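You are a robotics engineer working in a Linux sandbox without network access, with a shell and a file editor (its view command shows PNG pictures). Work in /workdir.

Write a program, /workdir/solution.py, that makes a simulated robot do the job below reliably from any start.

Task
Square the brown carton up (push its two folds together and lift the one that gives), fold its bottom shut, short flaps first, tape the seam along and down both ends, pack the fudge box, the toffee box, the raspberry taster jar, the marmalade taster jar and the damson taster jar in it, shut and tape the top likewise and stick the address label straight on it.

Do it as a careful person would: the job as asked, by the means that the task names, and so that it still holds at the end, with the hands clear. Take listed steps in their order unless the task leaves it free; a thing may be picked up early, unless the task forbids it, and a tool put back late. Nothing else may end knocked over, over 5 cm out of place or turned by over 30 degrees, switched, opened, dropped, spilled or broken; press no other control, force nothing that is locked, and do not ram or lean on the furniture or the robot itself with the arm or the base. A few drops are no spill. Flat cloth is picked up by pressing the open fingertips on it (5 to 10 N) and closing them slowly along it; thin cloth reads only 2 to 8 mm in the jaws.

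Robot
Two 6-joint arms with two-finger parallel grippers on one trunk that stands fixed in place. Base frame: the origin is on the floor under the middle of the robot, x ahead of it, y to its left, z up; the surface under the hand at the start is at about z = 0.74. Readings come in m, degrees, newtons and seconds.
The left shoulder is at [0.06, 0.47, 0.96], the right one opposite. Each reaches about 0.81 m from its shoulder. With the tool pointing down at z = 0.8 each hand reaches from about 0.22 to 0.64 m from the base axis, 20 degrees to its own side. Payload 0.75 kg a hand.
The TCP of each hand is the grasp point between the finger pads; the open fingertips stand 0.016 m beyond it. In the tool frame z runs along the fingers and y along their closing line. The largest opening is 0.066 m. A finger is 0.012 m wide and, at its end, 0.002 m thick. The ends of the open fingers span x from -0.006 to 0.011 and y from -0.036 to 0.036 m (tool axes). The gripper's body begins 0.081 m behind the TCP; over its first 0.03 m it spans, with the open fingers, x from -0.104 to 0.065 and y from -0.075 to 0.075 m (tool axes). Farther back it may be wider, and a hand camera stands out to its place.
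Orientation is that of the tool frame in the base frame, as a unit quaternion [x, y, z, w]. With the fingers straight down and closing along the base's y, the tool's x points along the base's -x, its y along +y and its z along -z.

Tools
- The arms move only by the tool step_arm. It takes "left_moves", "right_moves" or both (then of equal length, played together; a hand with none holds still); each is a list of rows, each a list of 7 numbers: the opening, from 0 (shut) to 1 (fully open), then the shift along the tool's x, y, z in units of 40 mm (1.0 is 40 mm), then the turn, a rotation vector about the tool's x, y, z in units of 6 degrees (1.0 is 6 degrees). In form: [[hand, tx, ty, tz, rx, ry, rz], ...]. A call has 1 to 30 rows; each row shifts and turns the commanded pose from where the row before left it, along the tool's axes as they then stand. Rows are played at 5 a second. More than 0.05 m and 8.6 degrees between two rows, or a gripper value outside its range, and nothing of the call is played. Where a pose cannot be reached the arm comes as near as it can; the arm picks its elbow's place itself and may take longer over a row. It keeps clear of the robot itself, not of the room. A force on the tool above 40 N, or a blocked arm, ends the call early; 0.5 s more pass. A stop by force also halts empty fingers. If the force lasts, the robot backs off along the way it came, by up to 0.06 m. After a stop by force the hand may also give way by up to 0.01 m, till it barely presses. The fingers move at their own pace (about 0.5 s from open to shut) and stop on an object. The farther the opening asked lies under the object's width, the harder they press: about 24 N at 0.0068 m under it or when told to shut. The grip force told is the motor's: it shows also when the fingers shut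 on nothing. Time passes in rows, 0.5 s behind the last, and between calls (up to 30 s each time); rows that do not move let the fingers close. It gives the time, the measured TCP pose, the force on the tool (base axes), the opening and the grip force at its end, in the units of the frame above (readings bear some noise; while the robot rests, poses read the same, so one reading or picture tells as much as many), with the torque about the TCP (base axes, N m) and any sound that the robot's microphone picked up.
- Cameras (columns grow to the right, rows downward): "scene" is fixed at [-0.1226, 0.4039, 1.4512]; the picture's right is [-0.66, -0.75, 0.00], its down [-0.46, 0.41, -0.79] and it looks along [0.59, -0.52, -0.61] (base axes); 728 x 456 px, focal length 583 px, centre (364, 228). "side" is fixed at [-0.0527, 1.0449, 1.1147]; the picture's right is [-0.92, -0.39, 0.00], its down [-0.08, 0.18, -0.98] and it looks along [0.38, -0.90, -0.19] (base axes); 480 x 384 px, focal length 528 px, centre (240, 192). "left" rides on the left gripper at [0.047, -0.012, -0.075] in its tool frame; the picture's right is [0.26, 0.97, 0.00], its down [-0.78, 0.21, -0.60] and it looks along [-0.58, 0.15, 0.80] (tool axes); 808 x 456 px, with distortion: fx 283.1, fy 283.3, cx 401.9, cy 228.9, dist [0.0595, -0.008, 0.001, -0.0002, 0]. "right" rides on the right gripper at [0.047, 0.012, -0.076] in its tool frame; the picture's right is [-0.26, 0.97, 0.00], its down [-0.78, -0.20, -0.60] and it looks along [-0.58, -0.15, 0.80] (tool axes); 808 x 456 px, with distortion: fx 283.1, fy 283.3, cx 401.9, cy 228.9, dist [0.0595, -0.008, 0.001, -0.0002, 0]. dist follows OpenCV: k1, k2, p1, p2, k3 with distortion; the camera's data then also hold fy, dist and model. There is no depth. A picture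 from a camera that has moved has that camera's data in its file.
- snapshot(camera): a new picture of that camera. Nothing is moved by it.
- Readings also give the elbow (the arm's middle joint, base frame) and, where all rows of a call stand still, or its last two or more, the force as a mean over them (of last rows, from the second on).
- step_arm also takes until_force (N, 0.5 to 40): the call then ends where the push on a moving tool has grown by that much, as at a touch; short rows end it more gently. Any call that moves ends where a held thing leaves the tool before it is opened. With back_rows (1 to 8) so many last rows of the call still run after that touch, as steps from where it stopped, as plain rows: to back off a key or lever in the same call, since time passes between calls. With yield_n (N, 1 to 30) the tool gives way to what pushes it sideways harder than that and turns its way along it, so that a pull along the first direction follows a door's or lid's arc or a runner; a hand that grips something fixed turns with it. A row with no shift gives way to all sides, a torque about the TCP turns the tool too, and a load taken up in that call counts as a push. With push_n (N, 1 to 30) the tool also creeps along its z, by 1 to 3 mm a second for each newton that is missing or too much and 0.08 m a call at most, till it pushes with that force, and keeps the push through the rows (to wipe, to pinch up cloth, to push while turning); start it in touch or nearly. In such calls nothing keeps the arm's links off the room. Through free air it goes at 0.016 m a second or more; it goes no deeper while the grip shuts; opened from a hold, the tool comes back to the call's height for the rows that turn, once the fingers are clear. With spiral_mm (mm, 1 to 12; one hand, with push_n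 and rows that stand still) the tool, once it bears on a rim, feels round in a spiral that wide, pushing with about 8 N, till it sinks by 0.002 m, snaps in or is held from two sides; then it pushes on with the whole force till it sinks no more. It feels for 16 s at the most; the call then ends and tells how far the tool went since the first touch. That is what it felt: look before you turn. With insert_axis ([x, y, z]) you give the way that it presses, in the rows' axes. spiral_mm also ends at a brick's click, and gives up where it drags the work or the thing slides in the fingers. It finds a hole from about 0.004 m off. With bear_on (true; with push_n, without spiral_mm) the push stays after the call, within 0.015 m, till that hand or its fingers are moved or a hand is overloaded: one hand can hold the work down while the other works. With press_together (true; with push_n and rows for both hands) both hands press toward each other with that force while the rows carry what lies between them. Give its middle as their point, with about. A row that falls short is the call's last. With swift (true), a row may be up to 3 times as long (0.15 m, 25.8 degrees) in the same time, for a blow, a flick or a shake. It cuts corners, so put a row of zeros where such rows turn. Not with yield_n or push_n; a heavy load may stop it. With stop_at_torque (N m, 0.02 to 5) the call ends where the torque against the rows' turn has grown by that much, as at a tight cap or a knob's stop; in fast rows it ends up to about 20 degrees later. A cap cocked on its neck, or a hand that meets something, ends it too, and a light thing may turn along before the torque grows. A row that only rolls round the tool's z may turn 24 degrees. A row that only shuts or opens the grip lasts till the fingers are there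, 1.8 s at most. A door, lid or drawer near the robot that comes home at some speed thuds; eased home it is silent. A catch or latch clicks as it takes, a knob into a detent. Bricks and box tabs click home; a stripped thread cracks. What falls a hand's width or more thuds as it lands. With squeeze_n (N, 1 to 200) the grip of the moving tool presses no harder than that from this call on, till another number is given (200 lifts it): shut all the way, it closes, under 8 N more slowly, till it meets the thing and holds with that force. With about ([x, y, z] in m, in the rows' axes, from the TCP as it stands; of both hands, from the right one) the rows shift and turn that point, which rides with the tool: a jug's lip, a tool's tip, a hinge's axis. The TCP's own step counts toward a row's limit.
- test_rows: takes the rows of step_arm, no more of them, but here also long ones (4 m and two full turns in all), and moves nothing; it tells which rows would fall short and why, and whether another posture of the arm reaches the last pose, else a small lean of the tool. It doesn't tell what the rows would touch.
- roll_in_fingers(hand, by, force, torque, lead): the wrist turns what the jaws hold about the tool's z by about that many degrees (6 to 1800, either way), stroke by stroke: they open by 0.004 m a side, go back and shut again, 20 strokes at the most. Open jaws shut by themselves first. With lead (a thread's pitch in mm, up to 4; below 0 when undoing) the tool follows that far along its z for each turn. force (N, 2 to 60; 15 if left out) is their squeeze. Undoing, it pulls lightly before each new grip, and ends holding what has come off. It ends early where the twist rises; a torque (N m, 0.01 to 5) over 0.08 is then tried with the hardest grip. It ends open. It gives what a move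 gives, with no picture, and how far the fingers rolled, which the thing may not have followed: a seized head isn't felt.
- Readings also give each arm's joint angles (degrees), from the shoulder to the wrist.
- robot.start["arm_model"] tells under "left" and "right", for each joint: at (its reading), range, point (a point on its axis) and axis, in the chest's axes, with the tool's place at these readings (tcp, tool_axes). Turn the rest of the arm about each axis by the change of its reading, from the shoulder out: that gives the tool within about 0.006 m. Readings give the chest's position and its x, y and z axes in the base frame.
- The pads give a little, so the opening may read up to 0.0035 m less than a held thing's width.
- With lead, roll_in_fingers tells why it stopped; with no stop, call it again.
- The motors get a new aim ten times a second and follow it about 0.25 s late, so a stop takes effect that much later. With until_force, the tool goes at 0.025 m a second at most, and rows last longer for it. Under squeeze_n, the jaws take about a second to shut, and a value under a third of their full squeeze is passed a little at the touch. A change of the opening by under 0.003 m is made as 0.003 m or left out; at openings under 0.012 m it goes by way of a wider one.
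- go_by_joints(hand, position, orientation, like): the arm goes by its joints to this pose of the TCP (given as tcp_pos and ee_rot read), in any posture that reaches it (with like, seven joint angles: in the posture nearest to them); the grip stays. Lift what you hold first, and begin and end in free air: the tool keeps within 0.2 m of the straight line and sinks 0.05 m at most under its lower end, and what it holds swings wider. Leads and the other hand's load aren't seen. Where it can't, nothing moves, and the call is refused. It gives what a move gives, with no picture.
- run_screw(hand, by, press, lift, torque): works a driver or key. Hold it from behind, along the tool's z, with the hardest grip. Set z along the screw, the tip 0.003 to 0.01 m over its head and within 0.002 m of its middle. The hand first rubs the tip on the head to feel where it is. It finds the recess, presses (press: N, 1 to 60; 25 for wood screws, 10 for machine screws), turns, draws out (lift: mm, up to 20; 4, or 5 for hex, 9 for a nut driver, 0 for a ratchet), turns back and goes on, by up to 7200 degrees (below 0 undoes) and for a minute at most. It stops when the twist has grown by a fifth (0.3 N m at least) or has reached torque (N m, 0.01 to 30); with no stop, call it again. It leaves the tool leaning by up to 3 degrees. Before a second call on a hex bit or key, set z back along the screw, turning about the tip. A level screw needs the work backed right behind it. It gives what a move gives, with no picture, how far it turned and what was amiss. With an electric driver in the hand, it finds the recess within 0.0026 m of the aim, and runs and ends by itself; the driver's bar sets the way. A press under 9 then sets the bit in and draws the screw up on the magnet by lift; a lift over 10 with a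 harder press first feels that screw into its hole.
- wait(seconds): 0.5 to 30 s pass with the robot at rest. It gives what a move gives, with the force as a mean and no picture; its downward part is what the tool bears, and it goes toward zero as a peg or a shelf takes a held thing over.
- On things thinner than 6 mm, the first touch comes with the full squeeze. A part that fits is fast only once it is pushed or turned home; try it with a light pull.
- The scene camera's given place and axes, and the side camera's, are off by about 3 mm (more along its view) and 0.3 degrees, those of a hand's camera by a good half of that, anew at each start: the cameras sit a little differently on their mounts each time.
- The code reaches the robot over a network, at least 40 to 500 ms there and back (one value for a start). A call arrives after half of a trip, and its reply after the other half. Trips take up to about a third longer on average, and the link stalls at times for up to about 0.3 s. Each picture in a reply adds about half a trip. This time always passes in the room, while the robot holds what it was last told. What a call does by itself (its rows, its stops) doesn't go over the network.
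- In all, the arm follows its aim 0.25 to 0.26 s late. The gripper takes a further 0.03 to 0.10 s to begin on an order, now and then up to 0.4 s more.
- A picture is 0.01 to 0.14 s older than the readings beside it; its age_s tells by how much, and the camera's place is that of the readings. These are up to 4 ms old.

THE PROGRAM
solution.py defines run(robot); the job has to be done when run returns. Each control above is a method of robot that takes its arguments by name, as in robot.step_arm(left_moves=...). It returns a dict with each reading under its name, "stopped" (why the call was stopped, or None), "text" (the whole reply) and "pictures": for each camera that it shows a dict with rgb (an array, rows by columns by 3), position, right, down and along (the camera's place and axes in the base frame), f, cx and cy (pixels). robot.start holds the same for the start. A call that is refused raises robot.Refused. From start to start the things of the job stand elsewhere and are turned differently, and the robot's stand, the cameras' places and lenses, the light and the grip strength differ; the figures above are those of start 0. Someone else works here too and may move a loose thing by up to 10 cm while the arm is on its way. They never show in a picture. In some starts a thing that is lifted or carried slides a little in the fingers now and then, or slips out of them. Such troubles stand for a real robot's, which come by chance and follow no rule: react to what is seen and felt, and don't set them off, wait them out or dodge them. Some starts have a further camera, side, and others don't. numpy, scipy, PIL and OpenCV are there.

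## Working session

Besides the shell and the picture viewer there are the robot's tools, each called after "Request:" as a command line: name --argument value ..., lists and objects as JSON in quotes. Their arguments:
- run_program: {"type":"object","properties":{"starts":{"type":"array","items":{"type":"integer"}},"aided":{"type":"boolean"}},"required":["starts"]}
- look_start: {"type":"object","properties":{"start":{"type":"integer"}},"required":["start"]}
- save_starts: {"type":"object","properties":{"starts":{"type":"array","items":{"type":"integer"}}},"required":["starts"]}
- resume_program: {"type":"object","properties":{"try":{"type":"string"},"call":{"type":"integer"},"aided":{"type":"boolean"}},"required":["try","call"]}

Start 0 reads:
time: 0.0
left_tcp_pos: [0.3356, 0.1084, 1.026]
left_ee_rot: [0.003, 1.0, 0.006, -0.004]
left_wrist_force: [-0.2, -0.1, -0.9]
left_moment: [-0.01, 0.03, 0.0]
left_width: 0.0659
left_gripper_force: 0.1
left_joint angles: [52.7, 19.8, 0.0, 69.5, 0.1, 91.6, 52.3]
left_elbow: [0.1561, 0.3449, 1.2219]
right_tcp_pos: [0.3673, -0.1992, 1.0228]
right_ee_rot: [-0.002, 1.0, -0.004, -0.004]
right_wrist_force: [0.1, -0.2, 0.4]
right_moment: [0.03, -0.01, -0.01]
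right_width: 0.0659
right_gripper_force: 0.1
right_joint angles: [41.4, 10.4, 0.0, 83.7, 0.0, 86.6, 41.1]
right_elbow: [0.1451, -0.3952, 1.2441]
chest position: [-0.0001, 0.0, 0.9599]
chest axes: [[1.0, -0.0004, 0.0], [0.0004, 1.0, 0.0], [0.0, 0.0, 1.0]]
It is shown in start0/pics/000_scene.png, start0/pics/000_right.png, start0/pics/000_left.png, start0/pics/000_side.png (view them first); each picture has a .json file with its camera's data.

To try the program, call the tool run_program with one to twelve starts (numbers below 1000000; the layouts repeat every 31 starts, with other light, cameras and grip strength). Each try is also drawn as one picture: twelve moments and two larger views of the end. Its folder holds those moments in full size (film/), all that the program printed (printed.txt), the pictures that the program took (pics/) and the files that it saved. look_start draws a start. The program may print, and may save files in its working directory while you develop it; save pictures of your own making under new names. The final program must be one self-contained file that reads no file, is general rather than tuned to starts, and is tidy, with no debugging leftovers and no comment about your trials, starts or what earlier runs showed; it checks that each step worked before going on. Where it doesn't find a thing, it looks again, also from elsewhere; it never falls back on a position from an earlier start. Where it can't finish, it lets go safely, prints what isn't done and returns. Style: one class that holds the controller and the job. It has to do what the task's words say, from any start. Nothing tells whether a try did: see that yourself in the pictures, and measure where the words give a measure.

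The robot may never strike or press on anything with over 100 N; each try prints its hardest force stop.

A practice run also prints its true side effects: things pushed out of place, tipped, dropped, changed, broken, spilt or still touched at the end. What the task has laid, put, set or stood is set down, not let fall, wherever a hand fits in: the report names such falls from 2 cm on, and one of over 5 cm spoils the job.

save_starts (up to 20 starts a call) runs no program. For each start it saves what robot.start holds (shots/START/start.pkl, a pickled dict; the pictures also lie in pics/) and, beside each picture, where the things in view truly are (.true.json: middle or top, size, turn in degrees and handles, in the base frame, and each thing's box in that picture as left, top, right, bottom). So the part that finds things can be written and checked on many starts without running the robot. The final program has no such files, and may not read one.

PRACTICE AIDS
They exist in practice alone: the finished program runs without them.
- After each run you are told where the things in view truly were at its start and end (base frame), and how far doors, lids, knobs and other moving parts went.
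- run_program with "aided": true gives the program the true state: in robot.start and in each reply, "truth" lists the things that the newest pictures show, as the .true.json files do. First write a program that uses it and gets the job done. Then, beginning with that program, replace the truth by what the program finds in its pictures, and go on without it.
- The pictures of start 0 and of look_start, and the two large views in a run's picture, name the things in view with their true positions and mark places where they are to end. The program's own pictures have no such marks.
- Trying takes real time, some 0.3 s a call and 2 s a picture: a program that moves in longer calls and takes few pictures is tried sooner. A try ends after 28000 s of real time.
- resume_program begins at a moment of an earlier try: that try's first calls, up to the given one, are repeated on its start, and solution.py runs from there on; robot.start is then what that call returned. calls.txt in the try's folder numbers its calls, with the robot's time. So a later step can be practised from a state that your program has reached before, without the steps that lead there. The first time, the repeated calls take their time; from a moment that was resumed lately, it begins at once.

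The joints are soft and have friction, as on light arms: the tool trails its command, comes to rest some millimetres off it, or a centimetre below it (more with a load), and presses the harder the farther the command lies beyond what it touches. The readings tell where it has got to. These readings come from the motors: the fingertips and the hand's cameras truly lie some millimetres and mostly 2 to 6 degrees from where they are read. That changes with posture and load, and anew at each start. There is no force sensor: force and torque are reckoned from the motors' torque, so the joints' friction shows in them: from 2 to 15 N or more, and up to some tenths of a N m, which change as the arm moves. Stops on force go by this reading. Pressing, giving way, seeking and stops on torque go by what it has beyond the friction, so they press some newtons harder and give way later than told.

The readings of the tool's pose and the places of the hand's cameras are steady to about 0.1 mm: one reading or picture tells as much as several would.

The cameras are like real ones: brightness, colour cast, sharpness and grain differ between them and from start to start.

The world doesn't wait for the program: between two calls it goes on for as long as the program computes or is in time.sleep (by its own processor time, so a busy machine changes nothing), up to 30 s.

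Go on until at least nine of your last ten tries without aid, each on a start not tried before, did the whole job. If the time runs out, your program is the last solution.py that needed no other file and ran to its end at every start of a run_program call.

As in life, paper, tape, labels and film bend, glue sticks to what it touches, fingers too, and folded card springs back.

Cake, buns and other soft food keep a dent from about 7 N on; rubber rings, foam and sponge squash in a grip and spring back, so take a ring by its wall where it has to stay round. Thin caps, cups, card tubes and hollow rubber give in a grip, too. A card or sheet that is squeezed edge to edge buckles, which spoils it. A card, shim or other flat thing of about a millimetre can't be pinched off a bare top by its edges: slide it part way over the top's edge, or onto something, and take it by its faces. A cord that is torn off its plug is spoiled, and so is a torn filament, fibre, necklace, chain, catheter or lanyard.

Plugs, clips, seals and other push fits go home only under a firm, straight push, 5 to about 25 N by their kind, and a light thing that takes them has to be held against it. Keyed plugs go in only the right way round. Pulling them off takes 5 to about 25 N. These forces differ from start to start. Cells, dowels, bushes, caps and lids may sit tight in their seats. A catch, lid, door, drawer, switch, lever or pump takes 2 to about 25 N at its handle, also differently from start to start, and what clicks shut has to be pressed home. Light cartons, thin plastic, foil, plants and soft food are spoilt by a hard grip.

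```bash
cd /workdir; ls -laR . | head -60; cat start0/pics/*.json | head -200; nproc; free -g; python3 --version
```

```text
.:
total 16
drwxr-xr-x  4 agent agent 4096 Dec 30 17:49 .
drwxr-xr-x 22 root  root  4096 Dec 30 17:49 ..
drwxr-xr-x  2 agent agent 4096 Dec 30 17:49 pics
drwxr-xr-x  3 agent agent 4096 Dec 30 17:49 start0

./pics:
total 8
drwxr-xr-x 2 agent agent 4096 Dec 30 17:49 .
drwxr-xr-x 4 agent agent 4096 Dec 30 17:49 ..

./start0:
total 12
drwxr-xr-x 3 agent agent 4096 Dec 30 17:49 .
drwxr-xr-x 4 agent agent 4096 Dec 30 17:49 ..
drwxr-xr-x 2 agent agent 4096 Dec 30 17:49 pics

./start0/pics:
total 1804
drwxr-xr-x 2 agent agent   4096 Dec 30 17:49 .
drwxr-xr-x 3 agent agent   4096 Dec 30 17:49 ..
-rw-r--r-- 1 agent agent    275 Jan  1  1970 000_left.json
-rw-r--r-- 1 agent agent 488683 Jan  1  1970 000_left.png
-rw-r--r-- 1 agent agent    277 Jan  1  1970 000_right.json
-rw-r--r-- 1 agent agent 536166 Jan  1  1970 000_right.png
-rw-r--r-- 1 agent agent    200 Jan  1  1970 000_scene.json
-rw-r--r-- 1 agent agent 480622 Jan  1  1970 000_scene.png
-rw-r--r-- 1 agent agent    200 Jan  1  1970 000_side.json
-rw-r--r-- 1 agent agent 308322 Jan  1  1970 000_side.png
{"position": [0.2894, 0.0956, 1.1014], "right": [-0.2501, 0.9682, 0.0125], "down": [0.7825, 0.1944, 0.5916], "along": [0.5703, 0.1577, -0.8061], "f": 283.1, "cx": 401.9, "cy": 228.9, "fy": 283.3, "dist": [0.0595, -0.008, 0.001, -0.0002, 0], "model": "radial", "age_s": 0.042}{"position": [0.3203, -0.1864, 1.0993], "right": [0.2531, 0.9673, -0.0118], "down": [0.781, -0.1971, 0.5926], "along": [0.5709, -0.1592, -0.8054], "f": 283.1, "cx": 401.9, "cy": 228.9, "fy": 283.3, "dist": [0.0595, -0.008, 0.001, -0.0002, 0], "model": "radial", "age_s": 0.043}{"position": [-0.1226, 0.4039, 1.4512], "right": [-0.6623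, -0.7493, 0.0], "down": [-0.4603, 0.4068, -0.7891], "along": [0.5912, -0.5226, -0.6143], "f": 583.4, "cx": 364.0, "cy": 228.0, "age_s": 0.112}{"position": [-0.0527, 1.0449, 1.1147], "right": [-0.9205, -0.3907, 0.0], "down": [-0.0753, 0.1773, -0.9813], "along": [0.3834, -0.9033, -0.1926], "f": 527.5, "cx": 240.0, "cy": 192.0, "age_s": 0.055}2
               total        used        free      shared  buff/cache   available
Mem:               3           0           3           0           0           3
Swap:              0           0           0
Python 3.13.15
```

View /workdir/start0/pics/000_scene.png

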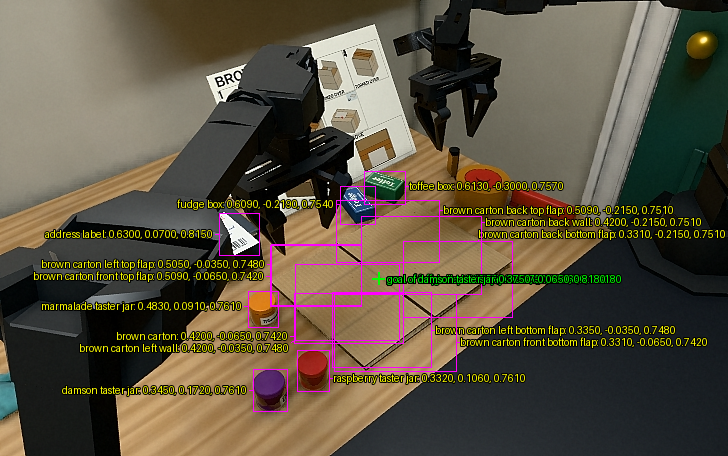

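View /workdir/start0/pics/000_right.png

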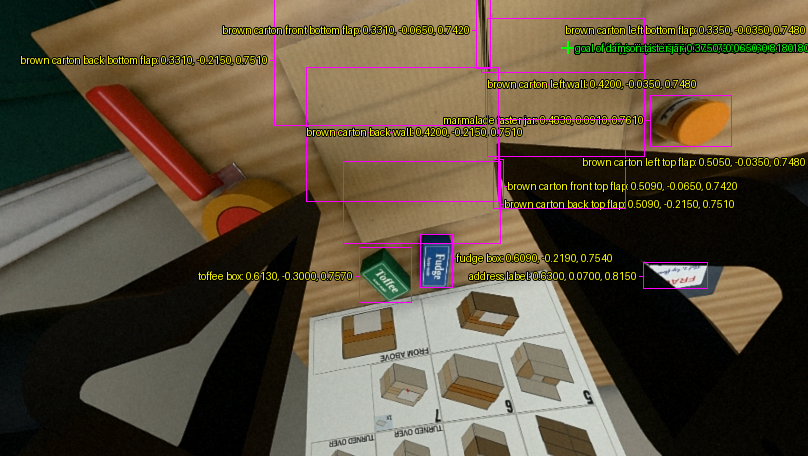

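View /workdir/start0/pics/000_left.png

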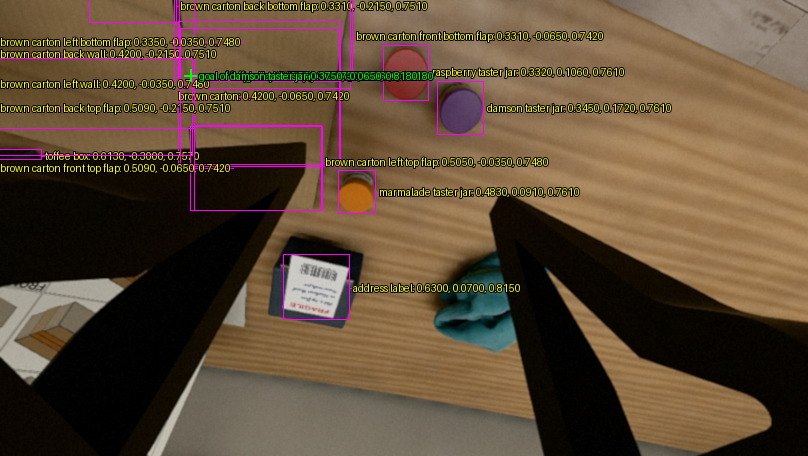

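View /workdir/start0/pics/000_side.png

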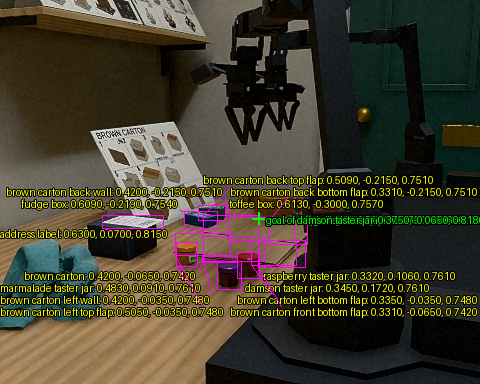

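Request:
save_starts --starts '[0,1,2,3,4,5,6,7,8,9,10,11,12,13,14,15,16,17,18,19]'

```text
shots/0: start.pkl, pics/000_scene.true.json, pics/000_right.true.json, pics/000_left.true.json, pics/000_side.true.json
shots/1: start.pkl, pics/000_scene.true.json, pics/000_right.true.json, pics/000_left.true.json, pics/000_side.true.json
shots/2: start.pkl, pics/000_scene.true.json, pics/000_right.true.json, pics/000_left.true.json, pics/000_side.true.json
shots/3: start.pkl, pics/000_scene.true.json, pics/000_right.true.json, pics/000_left.true.json, pics/000_side.true.json
shots/4: start.pkl, pics/000_scene.true.json, pics/000_right.true.json, pics/000_left.true.json, pics/000_side.true.json
shots/5: start.pkl, pics/000_scene.true.json, pics/000_right.true.json, pics/000_left.true.json, pics/000_side.true.json
shots/6: start.pkl, pics/000_scene.true.json, pics/000_right.true.json, pics/000_left.true.json, pics/000_side.true.json
shots/7: start.pkl, pics/000_scene.true.json, pics/000_right.true.json, pics/000_left.true.json, pics/000_side.true.json
shots/8: start.pkl, pics/000_scene.true.json, pics/000_right.true.json, pics/000_left.true.json, pics/000_side.true.json
shots/9: start.pkl, pics/000_scene.true.json, pics/000_right.true.json, pics/000_left.true.json, pics/000_side.true.json
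shots/10: start.pkl, pics/000_scene.true.json, pics/000_right.true.json, pics/000_left.true.json, pics/000_side.true.json
shots/11: start.pkl, pics/000_scene.true.json, pics/000_right.true.json, pics/000_left.true.json, pics/000_side.true.json
shots/12: start.pkl, pics/000_scene.true.json, pics/000_right.true.json, pics/000_left.true.json, pics/000_side.true.json
shots/13: start.pkl, pics/000_scene.true.json, pics/000_right.true.json, pics/000_left.true.json, pics/000_side.true.json
shots/14: start.pkl, pics/000_scene.true.json, pics/000_right.true.json, pics/000_left.true.json, pics/000_side.true.json
shots/15: start.pkl, pics/000_scene.true.json, pics/000_right.true.json, pics/000_left.true.json, pics/000_side.true.json
shots/16: start.pkl, pics/000_scene.true.json, pics/000_right.true.json, pics/000_left.true.json, pics/000_side.true.json
shots/17: start.pkl, pics/000_scene.true.json, pics/000_right.true.json, pics/000_left.true.json, pics/000_side.true.json
shots/18: start.pkl, pics/000_scene.true.json, pics/000_right.true.json, pics/000_left.true.json, pics/000_side.true.json
shots/19: start.pkl, pics/000_scene.true.json, pics/000_right.true.json, pics/000_left.true.json, pics/000_side.true.json
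```

Request:
save_starts --starts '[20,21,22,23,24,25,26,27,28,29,30]'

```text
shots/20: start.pkl, pics/000_scene.true.json, pics/000_right.true.json, pics/000_left.true.json, pics/000_side.true.json
shots/21: start.pkl, pics/000_scene.true.json, pics/000_right.true.json, pics/000_left.true.json, pics/000_side.true.json
shots/22: start.pkl, pics/000_scene.true.json, pics/000_right.true.json, pics/000_left.true.json, pics/000_side.true.json
shots/23: start.pkl, pics/000_scene.true.json, pics/000_right.true.json, pics/000_left.true.json, pics/000_side.true.json
shots/24: start.pkl, pics/000_scene.true.json, pics/000_right.true.json, pics/000_left.true.json, pics/000_side.true.json
shots/25: start.pkl, pics/000_scene.true.json, pics/000_right.true.json, pics/000_left.true.json, pics/000_side.true.json
shots/26: start.pkl, pics/000_scene.true.json, pics/000_right.true.json, pics/000_left.true.json, pics/000_side.true.json
shots/27: start.pkl, pics/000_scene.true.json, pics/000_right.true.json, pics/000_left.true.json, pics/000_side.true.json
shots/28: start.pkl, pics/000_scene.true.json, pics/000_right.true.json, pics/000_left.true.json, pics/000_side.true.json
shots/29: start.pkl, pics/000_scene.true.json, pics/000_right.true.json, pics/000_left.true.json, pics/000_side.true.json
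shots/30: start.pkl, pics/000_scene.true.json, pics/000_right.true.json, pics/000_left.true.json, pics/000_side.true.json
```

```bash
cd /workdir; ls -R shots/0; python3 -c "
import pickle,json
s=pickle.load(open('shots/0/start.pkl','rb'))
for k,v in s.items():
    if k=='pictures':
        for c,p in v.items(): print(c,{a:(b.shape if a=='rgb' else b) for a,b in p.items()})
    else: print(k,':',v)
"; cat shots/0/pics/000_scene.true.json; pip list 2>/dev/null
```

```text
shots/0:
pics
start.pkl

shots/0/pics:
000_left.json
000_left.png
000_left.true.json
000_right.json
000_right.png
000_right.true.json
000_scene.json
000_scene.png
000_scene.true.json
000_side.json
000_side.png
000_side.true.json
stopped : None
text : time: 0.0
left_tcp_pos: [0.3356, 0.1084, 1.026]
left_ee_rot: [0.003, 1.0, 0.006, -0.004]
left_wrist_force: [-0.2, -0.1, -0.9]
left_moment: [-0.01, 0.03, 0.0]
left_width: 0.0659
left_gripper_force: 0.1
left_joint angles: [52.7, 19.8, 0.0, 69.5, 0.1, 91.6, 52.3]
left_elbow: [0.1561, 0.3449, 1.2219]
right_tcp_pos: [0.3673, -0.1992, 1.0228]
right_ee_rot: [-0.002, 1.0, -0.004, -0.004]
right_wrist_force: [0.1, -0.2, 0.4]
right_moment: [0.03, -0.01, -0.01]
right_width: 0.0659
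right_gripper_force: 0.1
right_joint angles: [41.4, 10.4, 0.0, 83.7, 0.0, 86.6, 41.1]
right_elbow: [0.1451, -0.3952, 1.2441]
chest position: [-0.0001, 0.0, 0.9599]
chest axes: [[1.0, -0.0004, 0.0], [0.0004, 1.0, 0.0], [0.0, 0.0, 1.0]]
time : 0.0
left_tcp_pos : [0.3356, 0.1084, 1.026]
left_ee_rot : [0.003, 1.0, 0.006, -0.004]
left_wrist_force : [-0.2, -0.1, -0.9]
left_moment : [-0.01, 0.03, 0.0]
left_width : 0.0659
left_gripper_force : 0.1
left_joint angles : [52.7, 19.8, 0.0, 69.5, 0.1, 91.6, 52.3]
left_elbow : [0.1561, 0.3449, 1.2219]
right_tcp_pos : [0.3673, -0.1992, 1.0228]
right_ee_rot : [-0.002, 1.0, -0.004, -0.004]
right_wrist_force : [0.1, -0.2, 0.4]
right_moment : [0.03, -0.01, -0.01]
right_width : 0.0659
right_gripper_force : 0.1
right_joint angles : [41.4, 10.4, 0.0, 83.7, 0.0, 86.6, 41.1]
right_elbow : [0.1451, -0.3952, 1.2441]
chest position : [-0.0001, 0.0, 0.9599]
chest axes : [[1.0, -0.0004, 0.0], [0.0004, 1.0, 0.0], [0.0, 0.0, 1.0]]
scene {'position': array([-0.1226,  0.4039,  1.4512]), 'right': array([-0.6623, -0.7493,  0.    ]), 'down': array([-0.4603,  0.4068, -0.7891]), 'along': array([ 0.5912, -0.5226, -0.6143]), 'f': 583.4, 'cx': 364.0, 'cy': 228.0, 'age_s': 0.112, 'rgb': (456, 728, 3)}
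right {'position': array([ 0.3203, -0.1864,  1.0993]), 'right': array([ 0.2531,  0.9673, -0.0118]), 'down': array([ 0.781 , -0.1971,  0.5926]), 'along': array([ 0.5709, -0.1592, -0.8054]), 'f': 283.1, 'cx': 401.9, 'cy': 228.9, 'fy': 283.3, 'dist': array([ 0.0595, -0.008 ,  0.001 , -0.0002,  0.    ]), 'model': 'radial', 'age_s': 0.043, 'rgb': (456, 808, 3)}
left {'position': array([0.2894, 0.0956, 1.1014]), 'right': array([-0.2501,  0.9682,  0.0125]), 'down': array([0.7825, 0.1944, 0.5916]), 'along': array([ 0.5703,  0.1577, -0.8061]), 'f': 283.1, 'cx': 401.9, 'cy': 228.9, 'fy': 283.3, 'dist': array([ 0.0595, -0.008 ,  0.001 , -0.0002,  0.    ]), 'model': 'radial', 'age_s': 0.042, 'rgb': (456, 808, 3)}
side {'position': array([-0.0527,  1.0449,  1.1147]), 'right': array([-0.9205, -0.3907,  0.    ]), 'down': array([-0.0753,  0.1773, -0.9813]), 'along': array([ 0.3834, -0.9033, -0.1926]), 'f': 527.5, 'cx': 240.0, 'cy': 192.0, 'age_s': 0.055, 'rgb': (384, 480, 3)}
arm_model : {'left': {'at': [52.67, 19.78, 0.0, 69.52, 0.07, 91.59, 52.34], 'range': [[-175.0, 175.0], [-104.0, 70.0], [0.0, 0.0], [2.0, 178.0], [-175.0, 175.0], [-105.0, 126.0], [-175.0, 175.0]], 'point': [[0.06, 0.47, -0.0481], [0.06, 0.47, 0.0], [0.06, 0.47, 0.0], [0.1555, 0.3447, 0.2622], [0.2768, 0.1857, 0.2646], [0.3375, 0.1062, 0.2658], [0.3364, 0.1074, 0.1611]], 'axis': [[0.0, 0.0, -1.0], [0.7951, 0.6065, 0.0], [0.0, 0.0, 0.0], [0.7951, 0.6065, 0.0], [-0.6064, 0.7951, -0.0122], [0.7951, 0.6064, -0.0011], [0.0103, -0.0116, 0.9999]], 'slides': [False, False, False, False, False, False, False], 'tcp': [0.3355, 0.1085, 0.0661], 'tool_axes': [[-0.9999, 0.0049, 0.0096], [0.005, 0.9999, 0.0116], [-0.0095, 0.0116, -0.9999]]}, 'right': {'at': [41.44, 10.45, 0.0, 83.69, -0.05, 86.61, 41.15], 'range': [[-175.0, 175.0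], [-104.0, 70.0], [0.0, 0.0], [2.0, 178.0], [-175.0, 175.0], [-105.0, 126.0], [-175.0, 175.0]], 'point': [[0.06, -0.47, -0.048], [0.06, -0.47, 0.0], [0.06, -0.47, 0.0], [0.1447, -0.3952, 0.2842], [0.2942, -0.2632, 0.2698], [0.369, -0.1972, 0.2626], [0.368, -0.1982, 0.1578]], 'axis': [[0.0, 0.0, 1.0], [-0.6618, 0.7497, 0.0], [0.0, 0.0, 0.0], [-0.6618, 0.7497, 0.0], [0.7477, 0.6601, -0.0722], [-0.6618, 0.7496, -0.0008], [-0.0092, -0.0093, -0.9999]], 'slides': [False, False, False, False, False, False, False], 'tcp': [0.3672, -0.1991, 0.0628], 'tool_axes': [[-1.0, -0.0043, 0.0085], [-0.0044, 0.9999, -0.0092], [-0.0085, -0.0092, -0.9999]]}}
{"time_s": 0.0, "things": [{"name": "brown carton", "centre": [0.42, -0.065, 0.742], "size": [0.21, 0.101, 0.004], "yaw": -90.0, "tilt": 0, "foot_top_z": [0.74, 0.743], "box": [294, 293, 403, 343]}, {"name": "fudge box", "centre": [0.609, -0.219, 0.754], "size": [0.085, 0.042, 0.028], "yaw": -16.0, "tilt": 0, "foot_top_z": [0.74, 0.768], "box": [340, 186, 375, 224]}, {"name": "brown carton inside", "top": [0.375, -0.065, 0.818], "size": [0.198, 0.138], "yaw": -90.0}, {"name": "toffee box", "centre": [0.613, -0.3, 0.757], "size": [0.075, 0.045, 0.034], "yaw": 19.0, "tilt": 0, "foot_top_z": [0.74, 0.774], "box": [364, 171, 405, 204]}, {"name": "raspberry taster jar", "centre": [0.332, 0.106, 0.761], "size": [0.044, 0.044, 0.042], "yaw": 81.0, "tilt": 0, "foot_top_z": [0.74, 0.782], "box": [297, 350, 329, 391]}, {"name": "marmalade taster jar", "centre": [0.483, 0.091, 0.761], "size": [0.044, 0.044, 0.042], "yaw": -70.0, "tilt": 0, "foot_top_z": [0.74, 0.782], "box": [248, 291, 278, 327]}, {"name": "damson taster jar", "centre": [0.345, 0.172, 0.761], "size": [0.044, 0.044, 0.042], "yaw": -23.0, "tilt": 0, "foot_top_z": [0.74, 0.782], "box":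 [253, 369, 287, 411]}, {"name": "address label", "centre": [0.63, 0.07, 0.815], "size": [0.076, 0.114, 0.0], "yaw": -90.0, "tilt": 0, "foot_top_z": [0.814, 0.816], "box": [219, 213, 259, 255]}, {"name": "brown carton back bottom flap", "centre": [0.331, -0.215, 0.751], "handles": [[0.301, -0.249, 0.751]], "moves": "turns", "axis": [0.0, -1.0, 0.0], "pivot": [0.369, -0.215, 0.751], "now": 0.0, "shut_open": [90.0, 0.0], "box": [403, 241, 512, 317]}, {"name": "brown carton back wall", "centre": [0.42, -0.215, 0.751], "moves": "turns", "axis": [-1.0, 0.0, 0.0], "pivot": [0.42, -0.32, 0.749], "now": 178.0, "shut_open": [90.0, 0.0], "box": [361, 216, 481, 294]}, {"name": "brown carton left bottom flap", "centre": [0.335, -0.035, 0.748], "handles": [[0.305, -0.059, 0.749]], "moves": "turns", "axis": [0.0, -1.0, 0.03], "pivot": [0.373, -0.035, 0.748], "now": 0.0, "shut_open": [90.0, 0.0], "box": [332, 292, 431, 367]}, {"name": "brown carton back top flap", "centre": [0.509, -0.215, 0.751], "handles": [[0.539, -0.215, 0.751]], "moves": "turns", "axis": [0.0, 1.0, 0.0], "pivot": [0.471, -0.215, 0.751], "now": 0.0, "shut_open": [90.0, 0.0], "box": [336, 200, 439, 262]}, {"name": "brown carton front bottom flap", "centre": [0.331, -0.065, 0.742], "handles": [[0.301, -0.031, 0.742]], "moves": "turns", "axis": [0.0, 1.0, 0.0], "pivot": [0.369, -0.065, 0.742], "now": 0.0, "shut_open": [90.0, 0.0], "box": [334, 294, 456, 371]}, {"name": "brown carton left wall", "centre": [0.42, -0.035, 0.748], "moves": "turns", "axis": [-1.0, 0.0, 0.0], "pivot": [0.42, -0.11, 0.749], "now": 2.0, "shut_open": [90.0, 0.0], "box": [295, 264, 399, 340]}, {"name": "brown carton front top flap", "centre": [0.509, -0.065, 0.742], "handles": [[0.539, -0.065, 0.742]], "moves": "turns", "axis": [0.0, -1.0, 0.0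], "pivot": [0.471, -0.065, 0.742], "now": 0.0, "shut_open": [90.0, 0.0], "box": [270, 245, 361, 306]}, {"name": "brown carton left top flap", "centre": [0.505, -0.035, 0.748], "handles": [[0.535, -0.035, 0.748]], "moves": "turns", "axis": [0.0, 1.0, -0.03], "pivot": [0.467, -0.035, 0.748], "now": 0.0, "shut_open": [90.0, 0.0], "box": [271, 244, 361, 305]}]}
```

```bash
cd /workdir; python3 -c "
from PIL import Image
a=Image.open('shots/0/pics/000_scene.png'); a=a.resize((a.width*2,a.height*2),Image.LANCZOS); a.save('pics/a.png')
b=Image.open('shots/0/pics/000_right.png'); b=b.rotate(180).resize((b.width*2,b.height*2),Image.LANCZOS); b.save('pics/b.png')
"; python3 -c "
import json
for c in ['scene','right','left','side']:
    d=json.load(open(f'/workdir/shots/0/pics/000_{c}.true.json'))
    print(c,[t['name'] for t in d['things']])
"; python3 -c "import numpy,scipy,cv2,PIL; print(numpy.__version__,scipy.__version__,cv2.__version__,PIL.__version__)"; python3 -c "import mujoco" ; python3 -c "import matplotlib"; python3 -c "import torch"; which gcc g++
```

```text
scene ['brown carton', 'fudge box', 'brown carton inside', 'toffee box', 'raspberry taster jar', 'marmalade taster jar', 'damson taster jar', 'address label', 'brown carton back bottom flap', 'brown carton back wall', 'brown carton left bottom flap', 'brown carton back top flap', 'brown carton front bottom flap', 'brown carton left wall', 'brown carton front top flap', 'brown carton left top flap']
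right ['brown carton', 'fudge box', 'brown carton inside', 'toffee box', 'raspberry taster jar', 'marmalade taster jar', 'damson taster jar', 'address label', 'brown carton back bottom flap', 'brown carton back wall', 'brown carton left bottom flap', 'brown carton back top flap', 'brown carton front bottom flap', 'brown carton left wall', 'brown carton front top flap', 'brown carton left top flap']
left ['brown carton', 'fudge box', 'brown carton inside', 'toffee box', 'raspberry taster jar', 'marmalade taster jar', 'damson taster jar', 'address label', 'brown carton back bottom flap', 'brown carton back wall', 'brown carton left bottom flap', 'brown carton back top flap', 'brown carton front bottom flap', 'brown carton left wall', 'brown carton front top flap', 'brown carton left top flap']
side ['brown carton', 'fudge box', 'brown carton inside', 'toffee box', 'raspberry taster jar', 'marmalade taster jar', 'damson taster jar', 'address label', 'brown carton back bottom flap', 'brown carton back wall', 'brown carton left bottom flap', 'brown carton back top flap', 'brown carton front bottom flap', 'brown carton left wall', 'brown carton front top flap', 'brown carton left top flap']
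2.3.5 1.16.1 4.12.0 12.3.0Traceback (most recent call last):
  File "<string>", line 1, in <module>
    import matplotlib
ModuleNotFoundError: No module named 'matplotlib'
Traceback (most recent call last):
  File "<string>", line 1, in <module>
    import torch
ModuleNotFoundError: No module named 'torch'
which: no gcc in (/usr/local/sbin:/usr/local/bin:/usr/sbin:/usr/bin:/sbin:/bin)
which: no g++ in (/usr/local/sbin:/usr/local/bin:/usr/sbin:/usr/bin:/sbin:/bin)
```

View /workdir/pics/a.png

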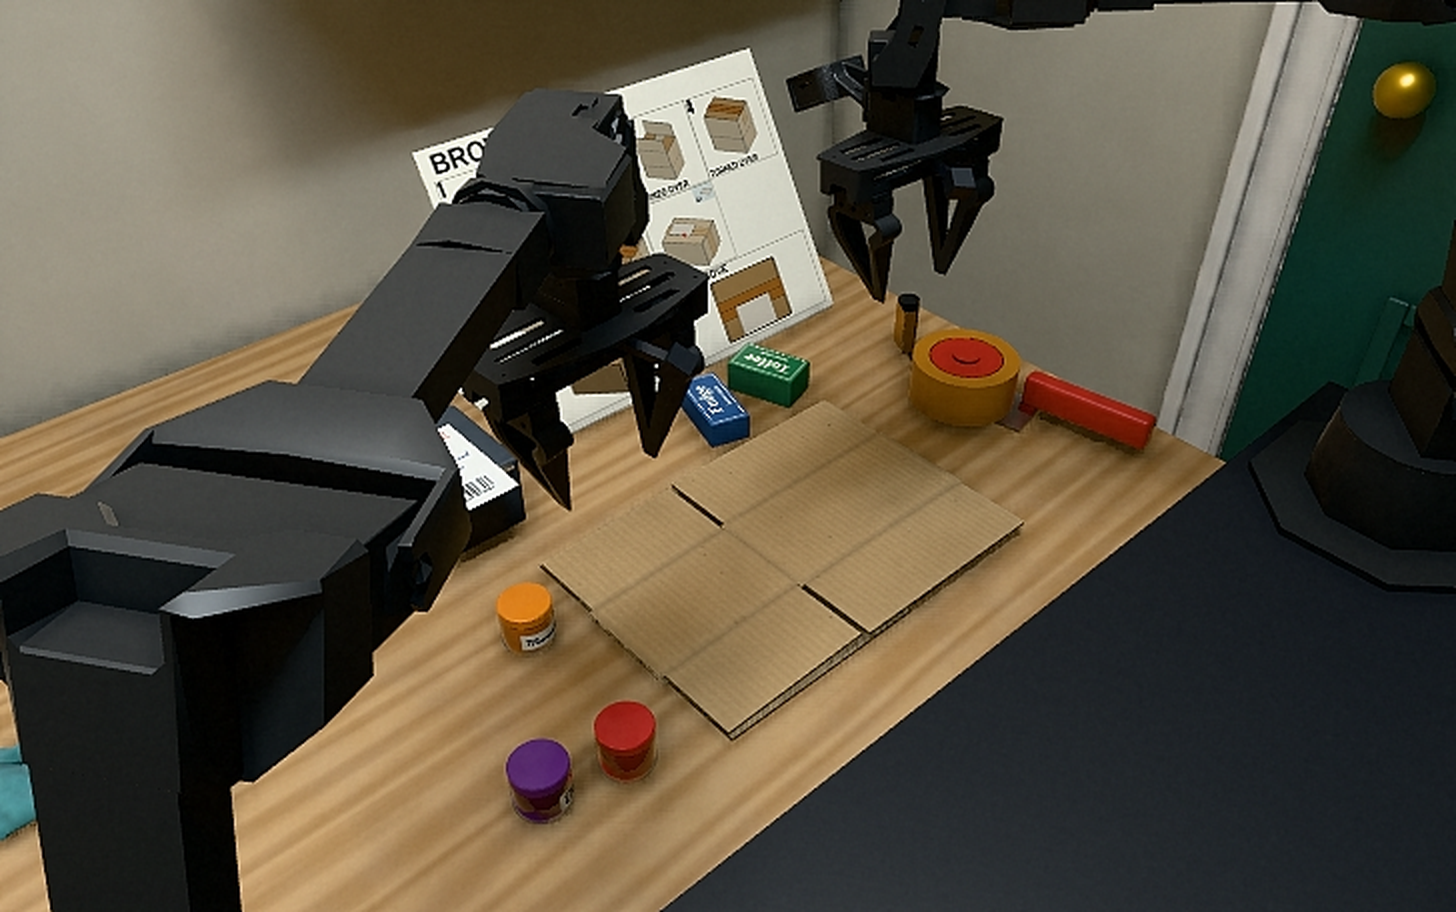

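View /workdir/pics/b.png

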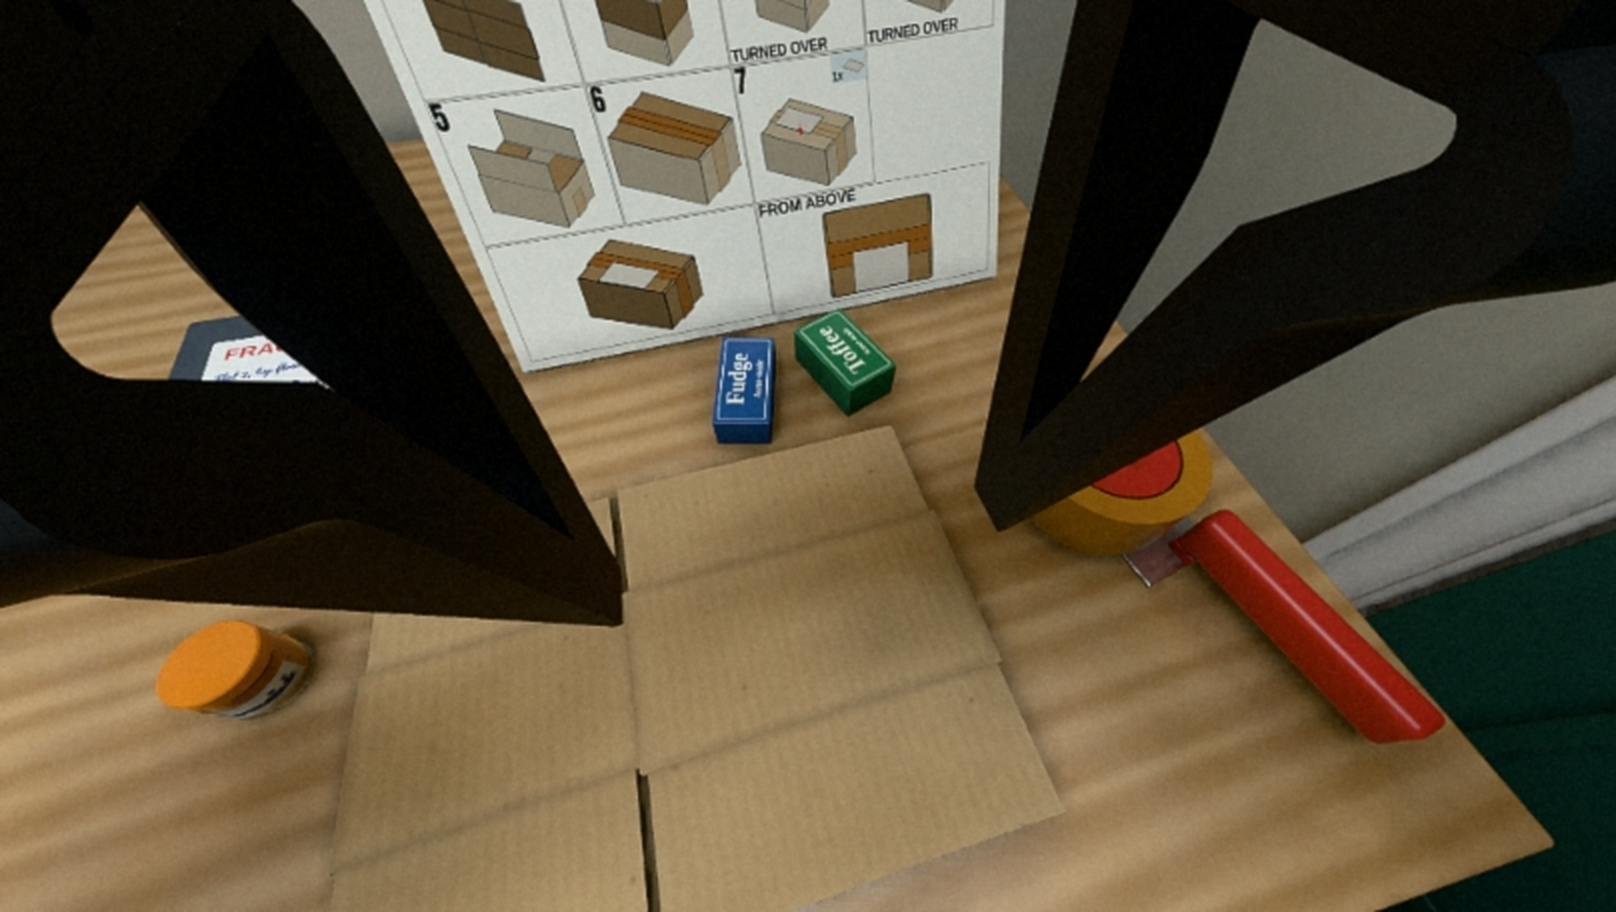

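```bash
cd /workdir; python3 -c "
from PIL import Image, ImageDraw
for k,rng in enumerate([range(1,13),range(13,25)]):
    W=Image.new('RGB',(3*600,4*376))
    for j,i in enumerate(rng):
        a=Image.open(f'shots/{i}/pics/000_scene.png').resize((600,376),Image.LANCZOS)
        ImageDraw.Draw(a).text((5,5),str(i),fill='yellow')
        W.paste(a,((j%3)*600,(j//3)*376))
    W.save(f'pics/m{k}.png')
"; python3 -c "
import json,pickle
for i in range(31):
    T={}
    import glob
    for f in glob.glob(f'shots/{i}/pics/*.true.json'):
        for t in json.load(open(f))['things']: T[t['name']]=t
    s=pickle.load(open(f'shots/{i}/start.pkl','rb'))
    c=T['brown carton']
    o=f\"{i} C{c['centre']} {c['size']} y{c['yaw']} \"
    for n in ['fudge box','toffee box','raspberry taster jar','marmalade taster jar','damson taster jar','address label']:
        if n in T: o+=f\"{n[:3]}({T[n]['centre'][0]:.2f},{T[n]['centre'][1]:.2f},{T[n]['yaw']:.0f}) \"
    print(o, 'side' in s['pictures'], [n for n in T if 'carton' not in n and n not in ['fudge box','toffee box','raspberry taster jar','marmalade taster jar','damson taster jar','address label']])
"
```

```text
0 C[0.42, -0.065, 0.742] [0.21, 0.101, 0.004] y-90.0 fud(0.61,-0.22,-16) tof(0.61,-0.30,19) ras(0.33,0.11,81) mar(0.48,0.09,-70) dam(0.34,0.17,-23) add(0.63,0.07,-90)  True []
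1 C[0.392, 0.001, 0.742] [0.21, 0.101, 0.004] y-85.0 fud(0.62,-0.07,-76) tof(0.61,-0.18,165) ras(0.28,0.28,-108) mar(0.36,0.21,-133) dam(0.44,0.19,-112) add(0.64,0.16,-77)  True []
2 C[0.398, -0.192, 0.742] [0.21, 0.101, 0.004] y-98.0 fud(0.62,-0.26,44) tof(0.59,-0.37,-54) ras(0.48,-0.00,-43) mar(0.29,0.10,138) dam(0.59,0.07,134) add(0.60,-0.05,-91)  True []
3 C[0.444, -0.082, 0.742] [0.21, 0.101, 0.004] y-86.0 fud(0.63,-0.09,-74) tof(0.64,-0.20,-113) ras(0.51,0.12,68) mar(0.38,0.18,-49) dam(0.34,0.07,-173) add(0.63,0.09,-124)  True ['red tape gun']
4 C[0.42, -0.065, 0.742] [0.21, 0.101, 0.004] y-90.0 fud(0.61,-0.09,46) tof(0.62,-0.28,48) ras(0.51,0.09,171) mar(0.30,0.17,-98) dam(0.54,0.16,-176) add(0.63,0.07,-90)  True []
5 C[0.388, -0.093, 0.742] [0.21, 0.101, 0.004] y-79.0 fud(0.58,-0.14,-12) tof(0.58,-0.27,-76) ras(0.28,0.16,150) mar(0.40,0.10,-9) dam(0.43,0.18,-100) add(0.61,0.06,-87)  True []
6 C[0.37, -0.18, 0.742] [0.21, 0.101, 0.004] y-74.0 fud(0.63,-0.19,-104) tof(0.60,-0.33,76) ras(0.30,0.02,-47) mar(0.46,0.09,-13) dam(0.45,0.02,124) add(0.57,0.01,-122)  True ['red tape gun']
7 C[0.423, -0.1, 0.742] [0.21, 0.101, 0.004] y-112.0 fud(0.61,-0.13,-161) tof(0.60,-0.29,115) ras(0.33,0.22,30) mar(0.30,0.10,-19) dam(0.52,0.12,-63) add(0.62,0.10,-76)  True []
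8 C[0.491, -0.102, 0.742] [0.21, 0.101, 0.004] y-88.0 fud(0.68,-0.13,-109) tof(0.67,-0.25,108) ras(0.35,0.06,-88) mar(0.50,0.06,-6) dam(0.48,0.15,-21) add(0.65,0.10,-129)  True ['red tape gun']
9 C[0.336, 0.001, 0.742] [0.21, 0.101, 0.004] y-100.0 fud(0.57,0.01,21) tof(0.57,-0.18,58) ras(0.29,0.17,-2) mar(0.38,0.28,-17) dam(0.49,0.15,34) add(0.60,0.14,-82)  True ['teal t-shirt']
10 C[0.441, -0.084, 0.742] [0.21, 0.101, 0.004] y-102.0 fud(0.61,-0.12,-85) tof(0.60,-0.23,-115) ras(0.37,0.24,-45) mar(0.42,0.14,-147) dam(0.29,0.07,33) add(0.56,0.12,-92)  True []
11 C[0.408, -0.081, 0.742] [0.21, 0.101, 0.004] y-83.0 fud(0.59,-0.12,19) tof(0.61,-0.24,61) ras(0.32,0.17,157) mar(0.49,0.12,-101) dam(0.35,0.08,-60) add(0.56,0.00,-79)  True []
12 C[0.397, -0.005, 0.742] [0.21, 0.101, 0.004] y-110.0 fud(0.60,0.08,148) tof(0.63,-0.12,-12) ras(0.35,0.18,-82) mar(0.44,0.19,-58) dam(0.46,0.32,-158) add(0.61,0.21,-90)  True []
13 C[0.383, 0.036, 0.742] [0.21, 0.101, 0.004] y-108.0 fud(0.61,0.07,-5) tof(0.62,-0.17,48) ras(0.30,0.22,-60) mar(0.39,0.22,-59) dam(0.51,0.23,71) add(0.63,0.18,-93)  True []
14 C[0.467, -0.093, 0.742] [0.21, 0.101, 0.004] y-91.0 fud(0.69,-0.17,70) tof(0.64,-0.28,157) ras(0.32,0.18,172) mar(0.35,0.08,-84) dam(0.50,0.17,-164) add(0.60,0.07,-77)  True []
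15 C[0.432, -0.073, 0.742] [0.21, 0.101, 0.004] y-84.0 fud(0.54,0.12,-76) tof(0.63,-0.28,49) ras(0.38,0.08,-105) mar(0.46,0.10,-93) dam(0.37,0.19,147) add(0.64,0.12,-98)  True []
16 C[0.32, 0.02, 0.742] [0.21, 0.101, 0.004] y-83.0 fud(0.57,-0.01,-66) tof(0.55,-0.17,-162) ras(0.29,0.34,-121) mar(0.47,0.20,172) dam(0.29,0.19,-75) add(0.62,0.18,-63)  True []
17 C[0.31, 0.014, 0.742] [0.21, 0.101, 0.004] y-76.0 fud(0.56,-0.10,-116) tof(0.56,-0.19,10) ras(0.37,0.20,-12) mar(0.49,0.10,-6) dam(0.50,0.01,1) add(0.58,0.16,-84)  True ['label feeder']
18 C[0.405, -0.102, 0.742] [0.21, 0.101, 0.004] y-82.0 fud(0.63,-0.07,-178) tof(0.61,-0.26,-129) ras(0.34,0.20,-85) mar(0.38,0.09,139) dam(0.48,0.10,-126) add(0.64,0.11,-71)  True []
19 C[0.42, -0.065, 0.742] [0.21, 0.101, 0.004] y-90.0 fud(0.62,-0.06,171) tof(0.60,-0.17,-138) ras(0.36,0.17,25) mar(0.46,0.19,-71) dam(0.55,0.13,174) add(0.63,0.07,-90)  True []
20 C[0.47, 0.085, 0.742] [0.21, 0.101, 0.004] y-90.0 fud(0.64,0.09,-79) tof(0.65,-0.14,40) ras(0.32,0.27,-81) mar(0.46,0.30,38) dam(0.59,0.25,-91) add(0.68,0.22,-90)  True []
21 C[0.378, -0.029, 0.742] [0.21, 0.101, 0.004] y-77.0 fud(0.62,-0.06,-24) tof(0.61,-0.20,176) ras(0.39,0.18,-157) mar(0.43,0.28,-142) dam(0.58,0.04,73) add(0.60,0.21,-70)  True ['red tape gun']
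22 C[0.379, -0.063, 0.742] [0.21, 0.101, 0.004] y-80.0 fud(0.60,-0.18,14) tof(0.61,-0.30,-125) ras(0.58,-0.00,96) mar(0.46,0.10,16) dam(0.29,0.16,-86) add(0.56,0.15,-68)  True []Traceback (most recent call last):
  File "<string>", line 9, in <module>
    c=T['brown carton']
      ~^^^^^^^^^^^^^^^^
KeyError: 'brown carton'
```

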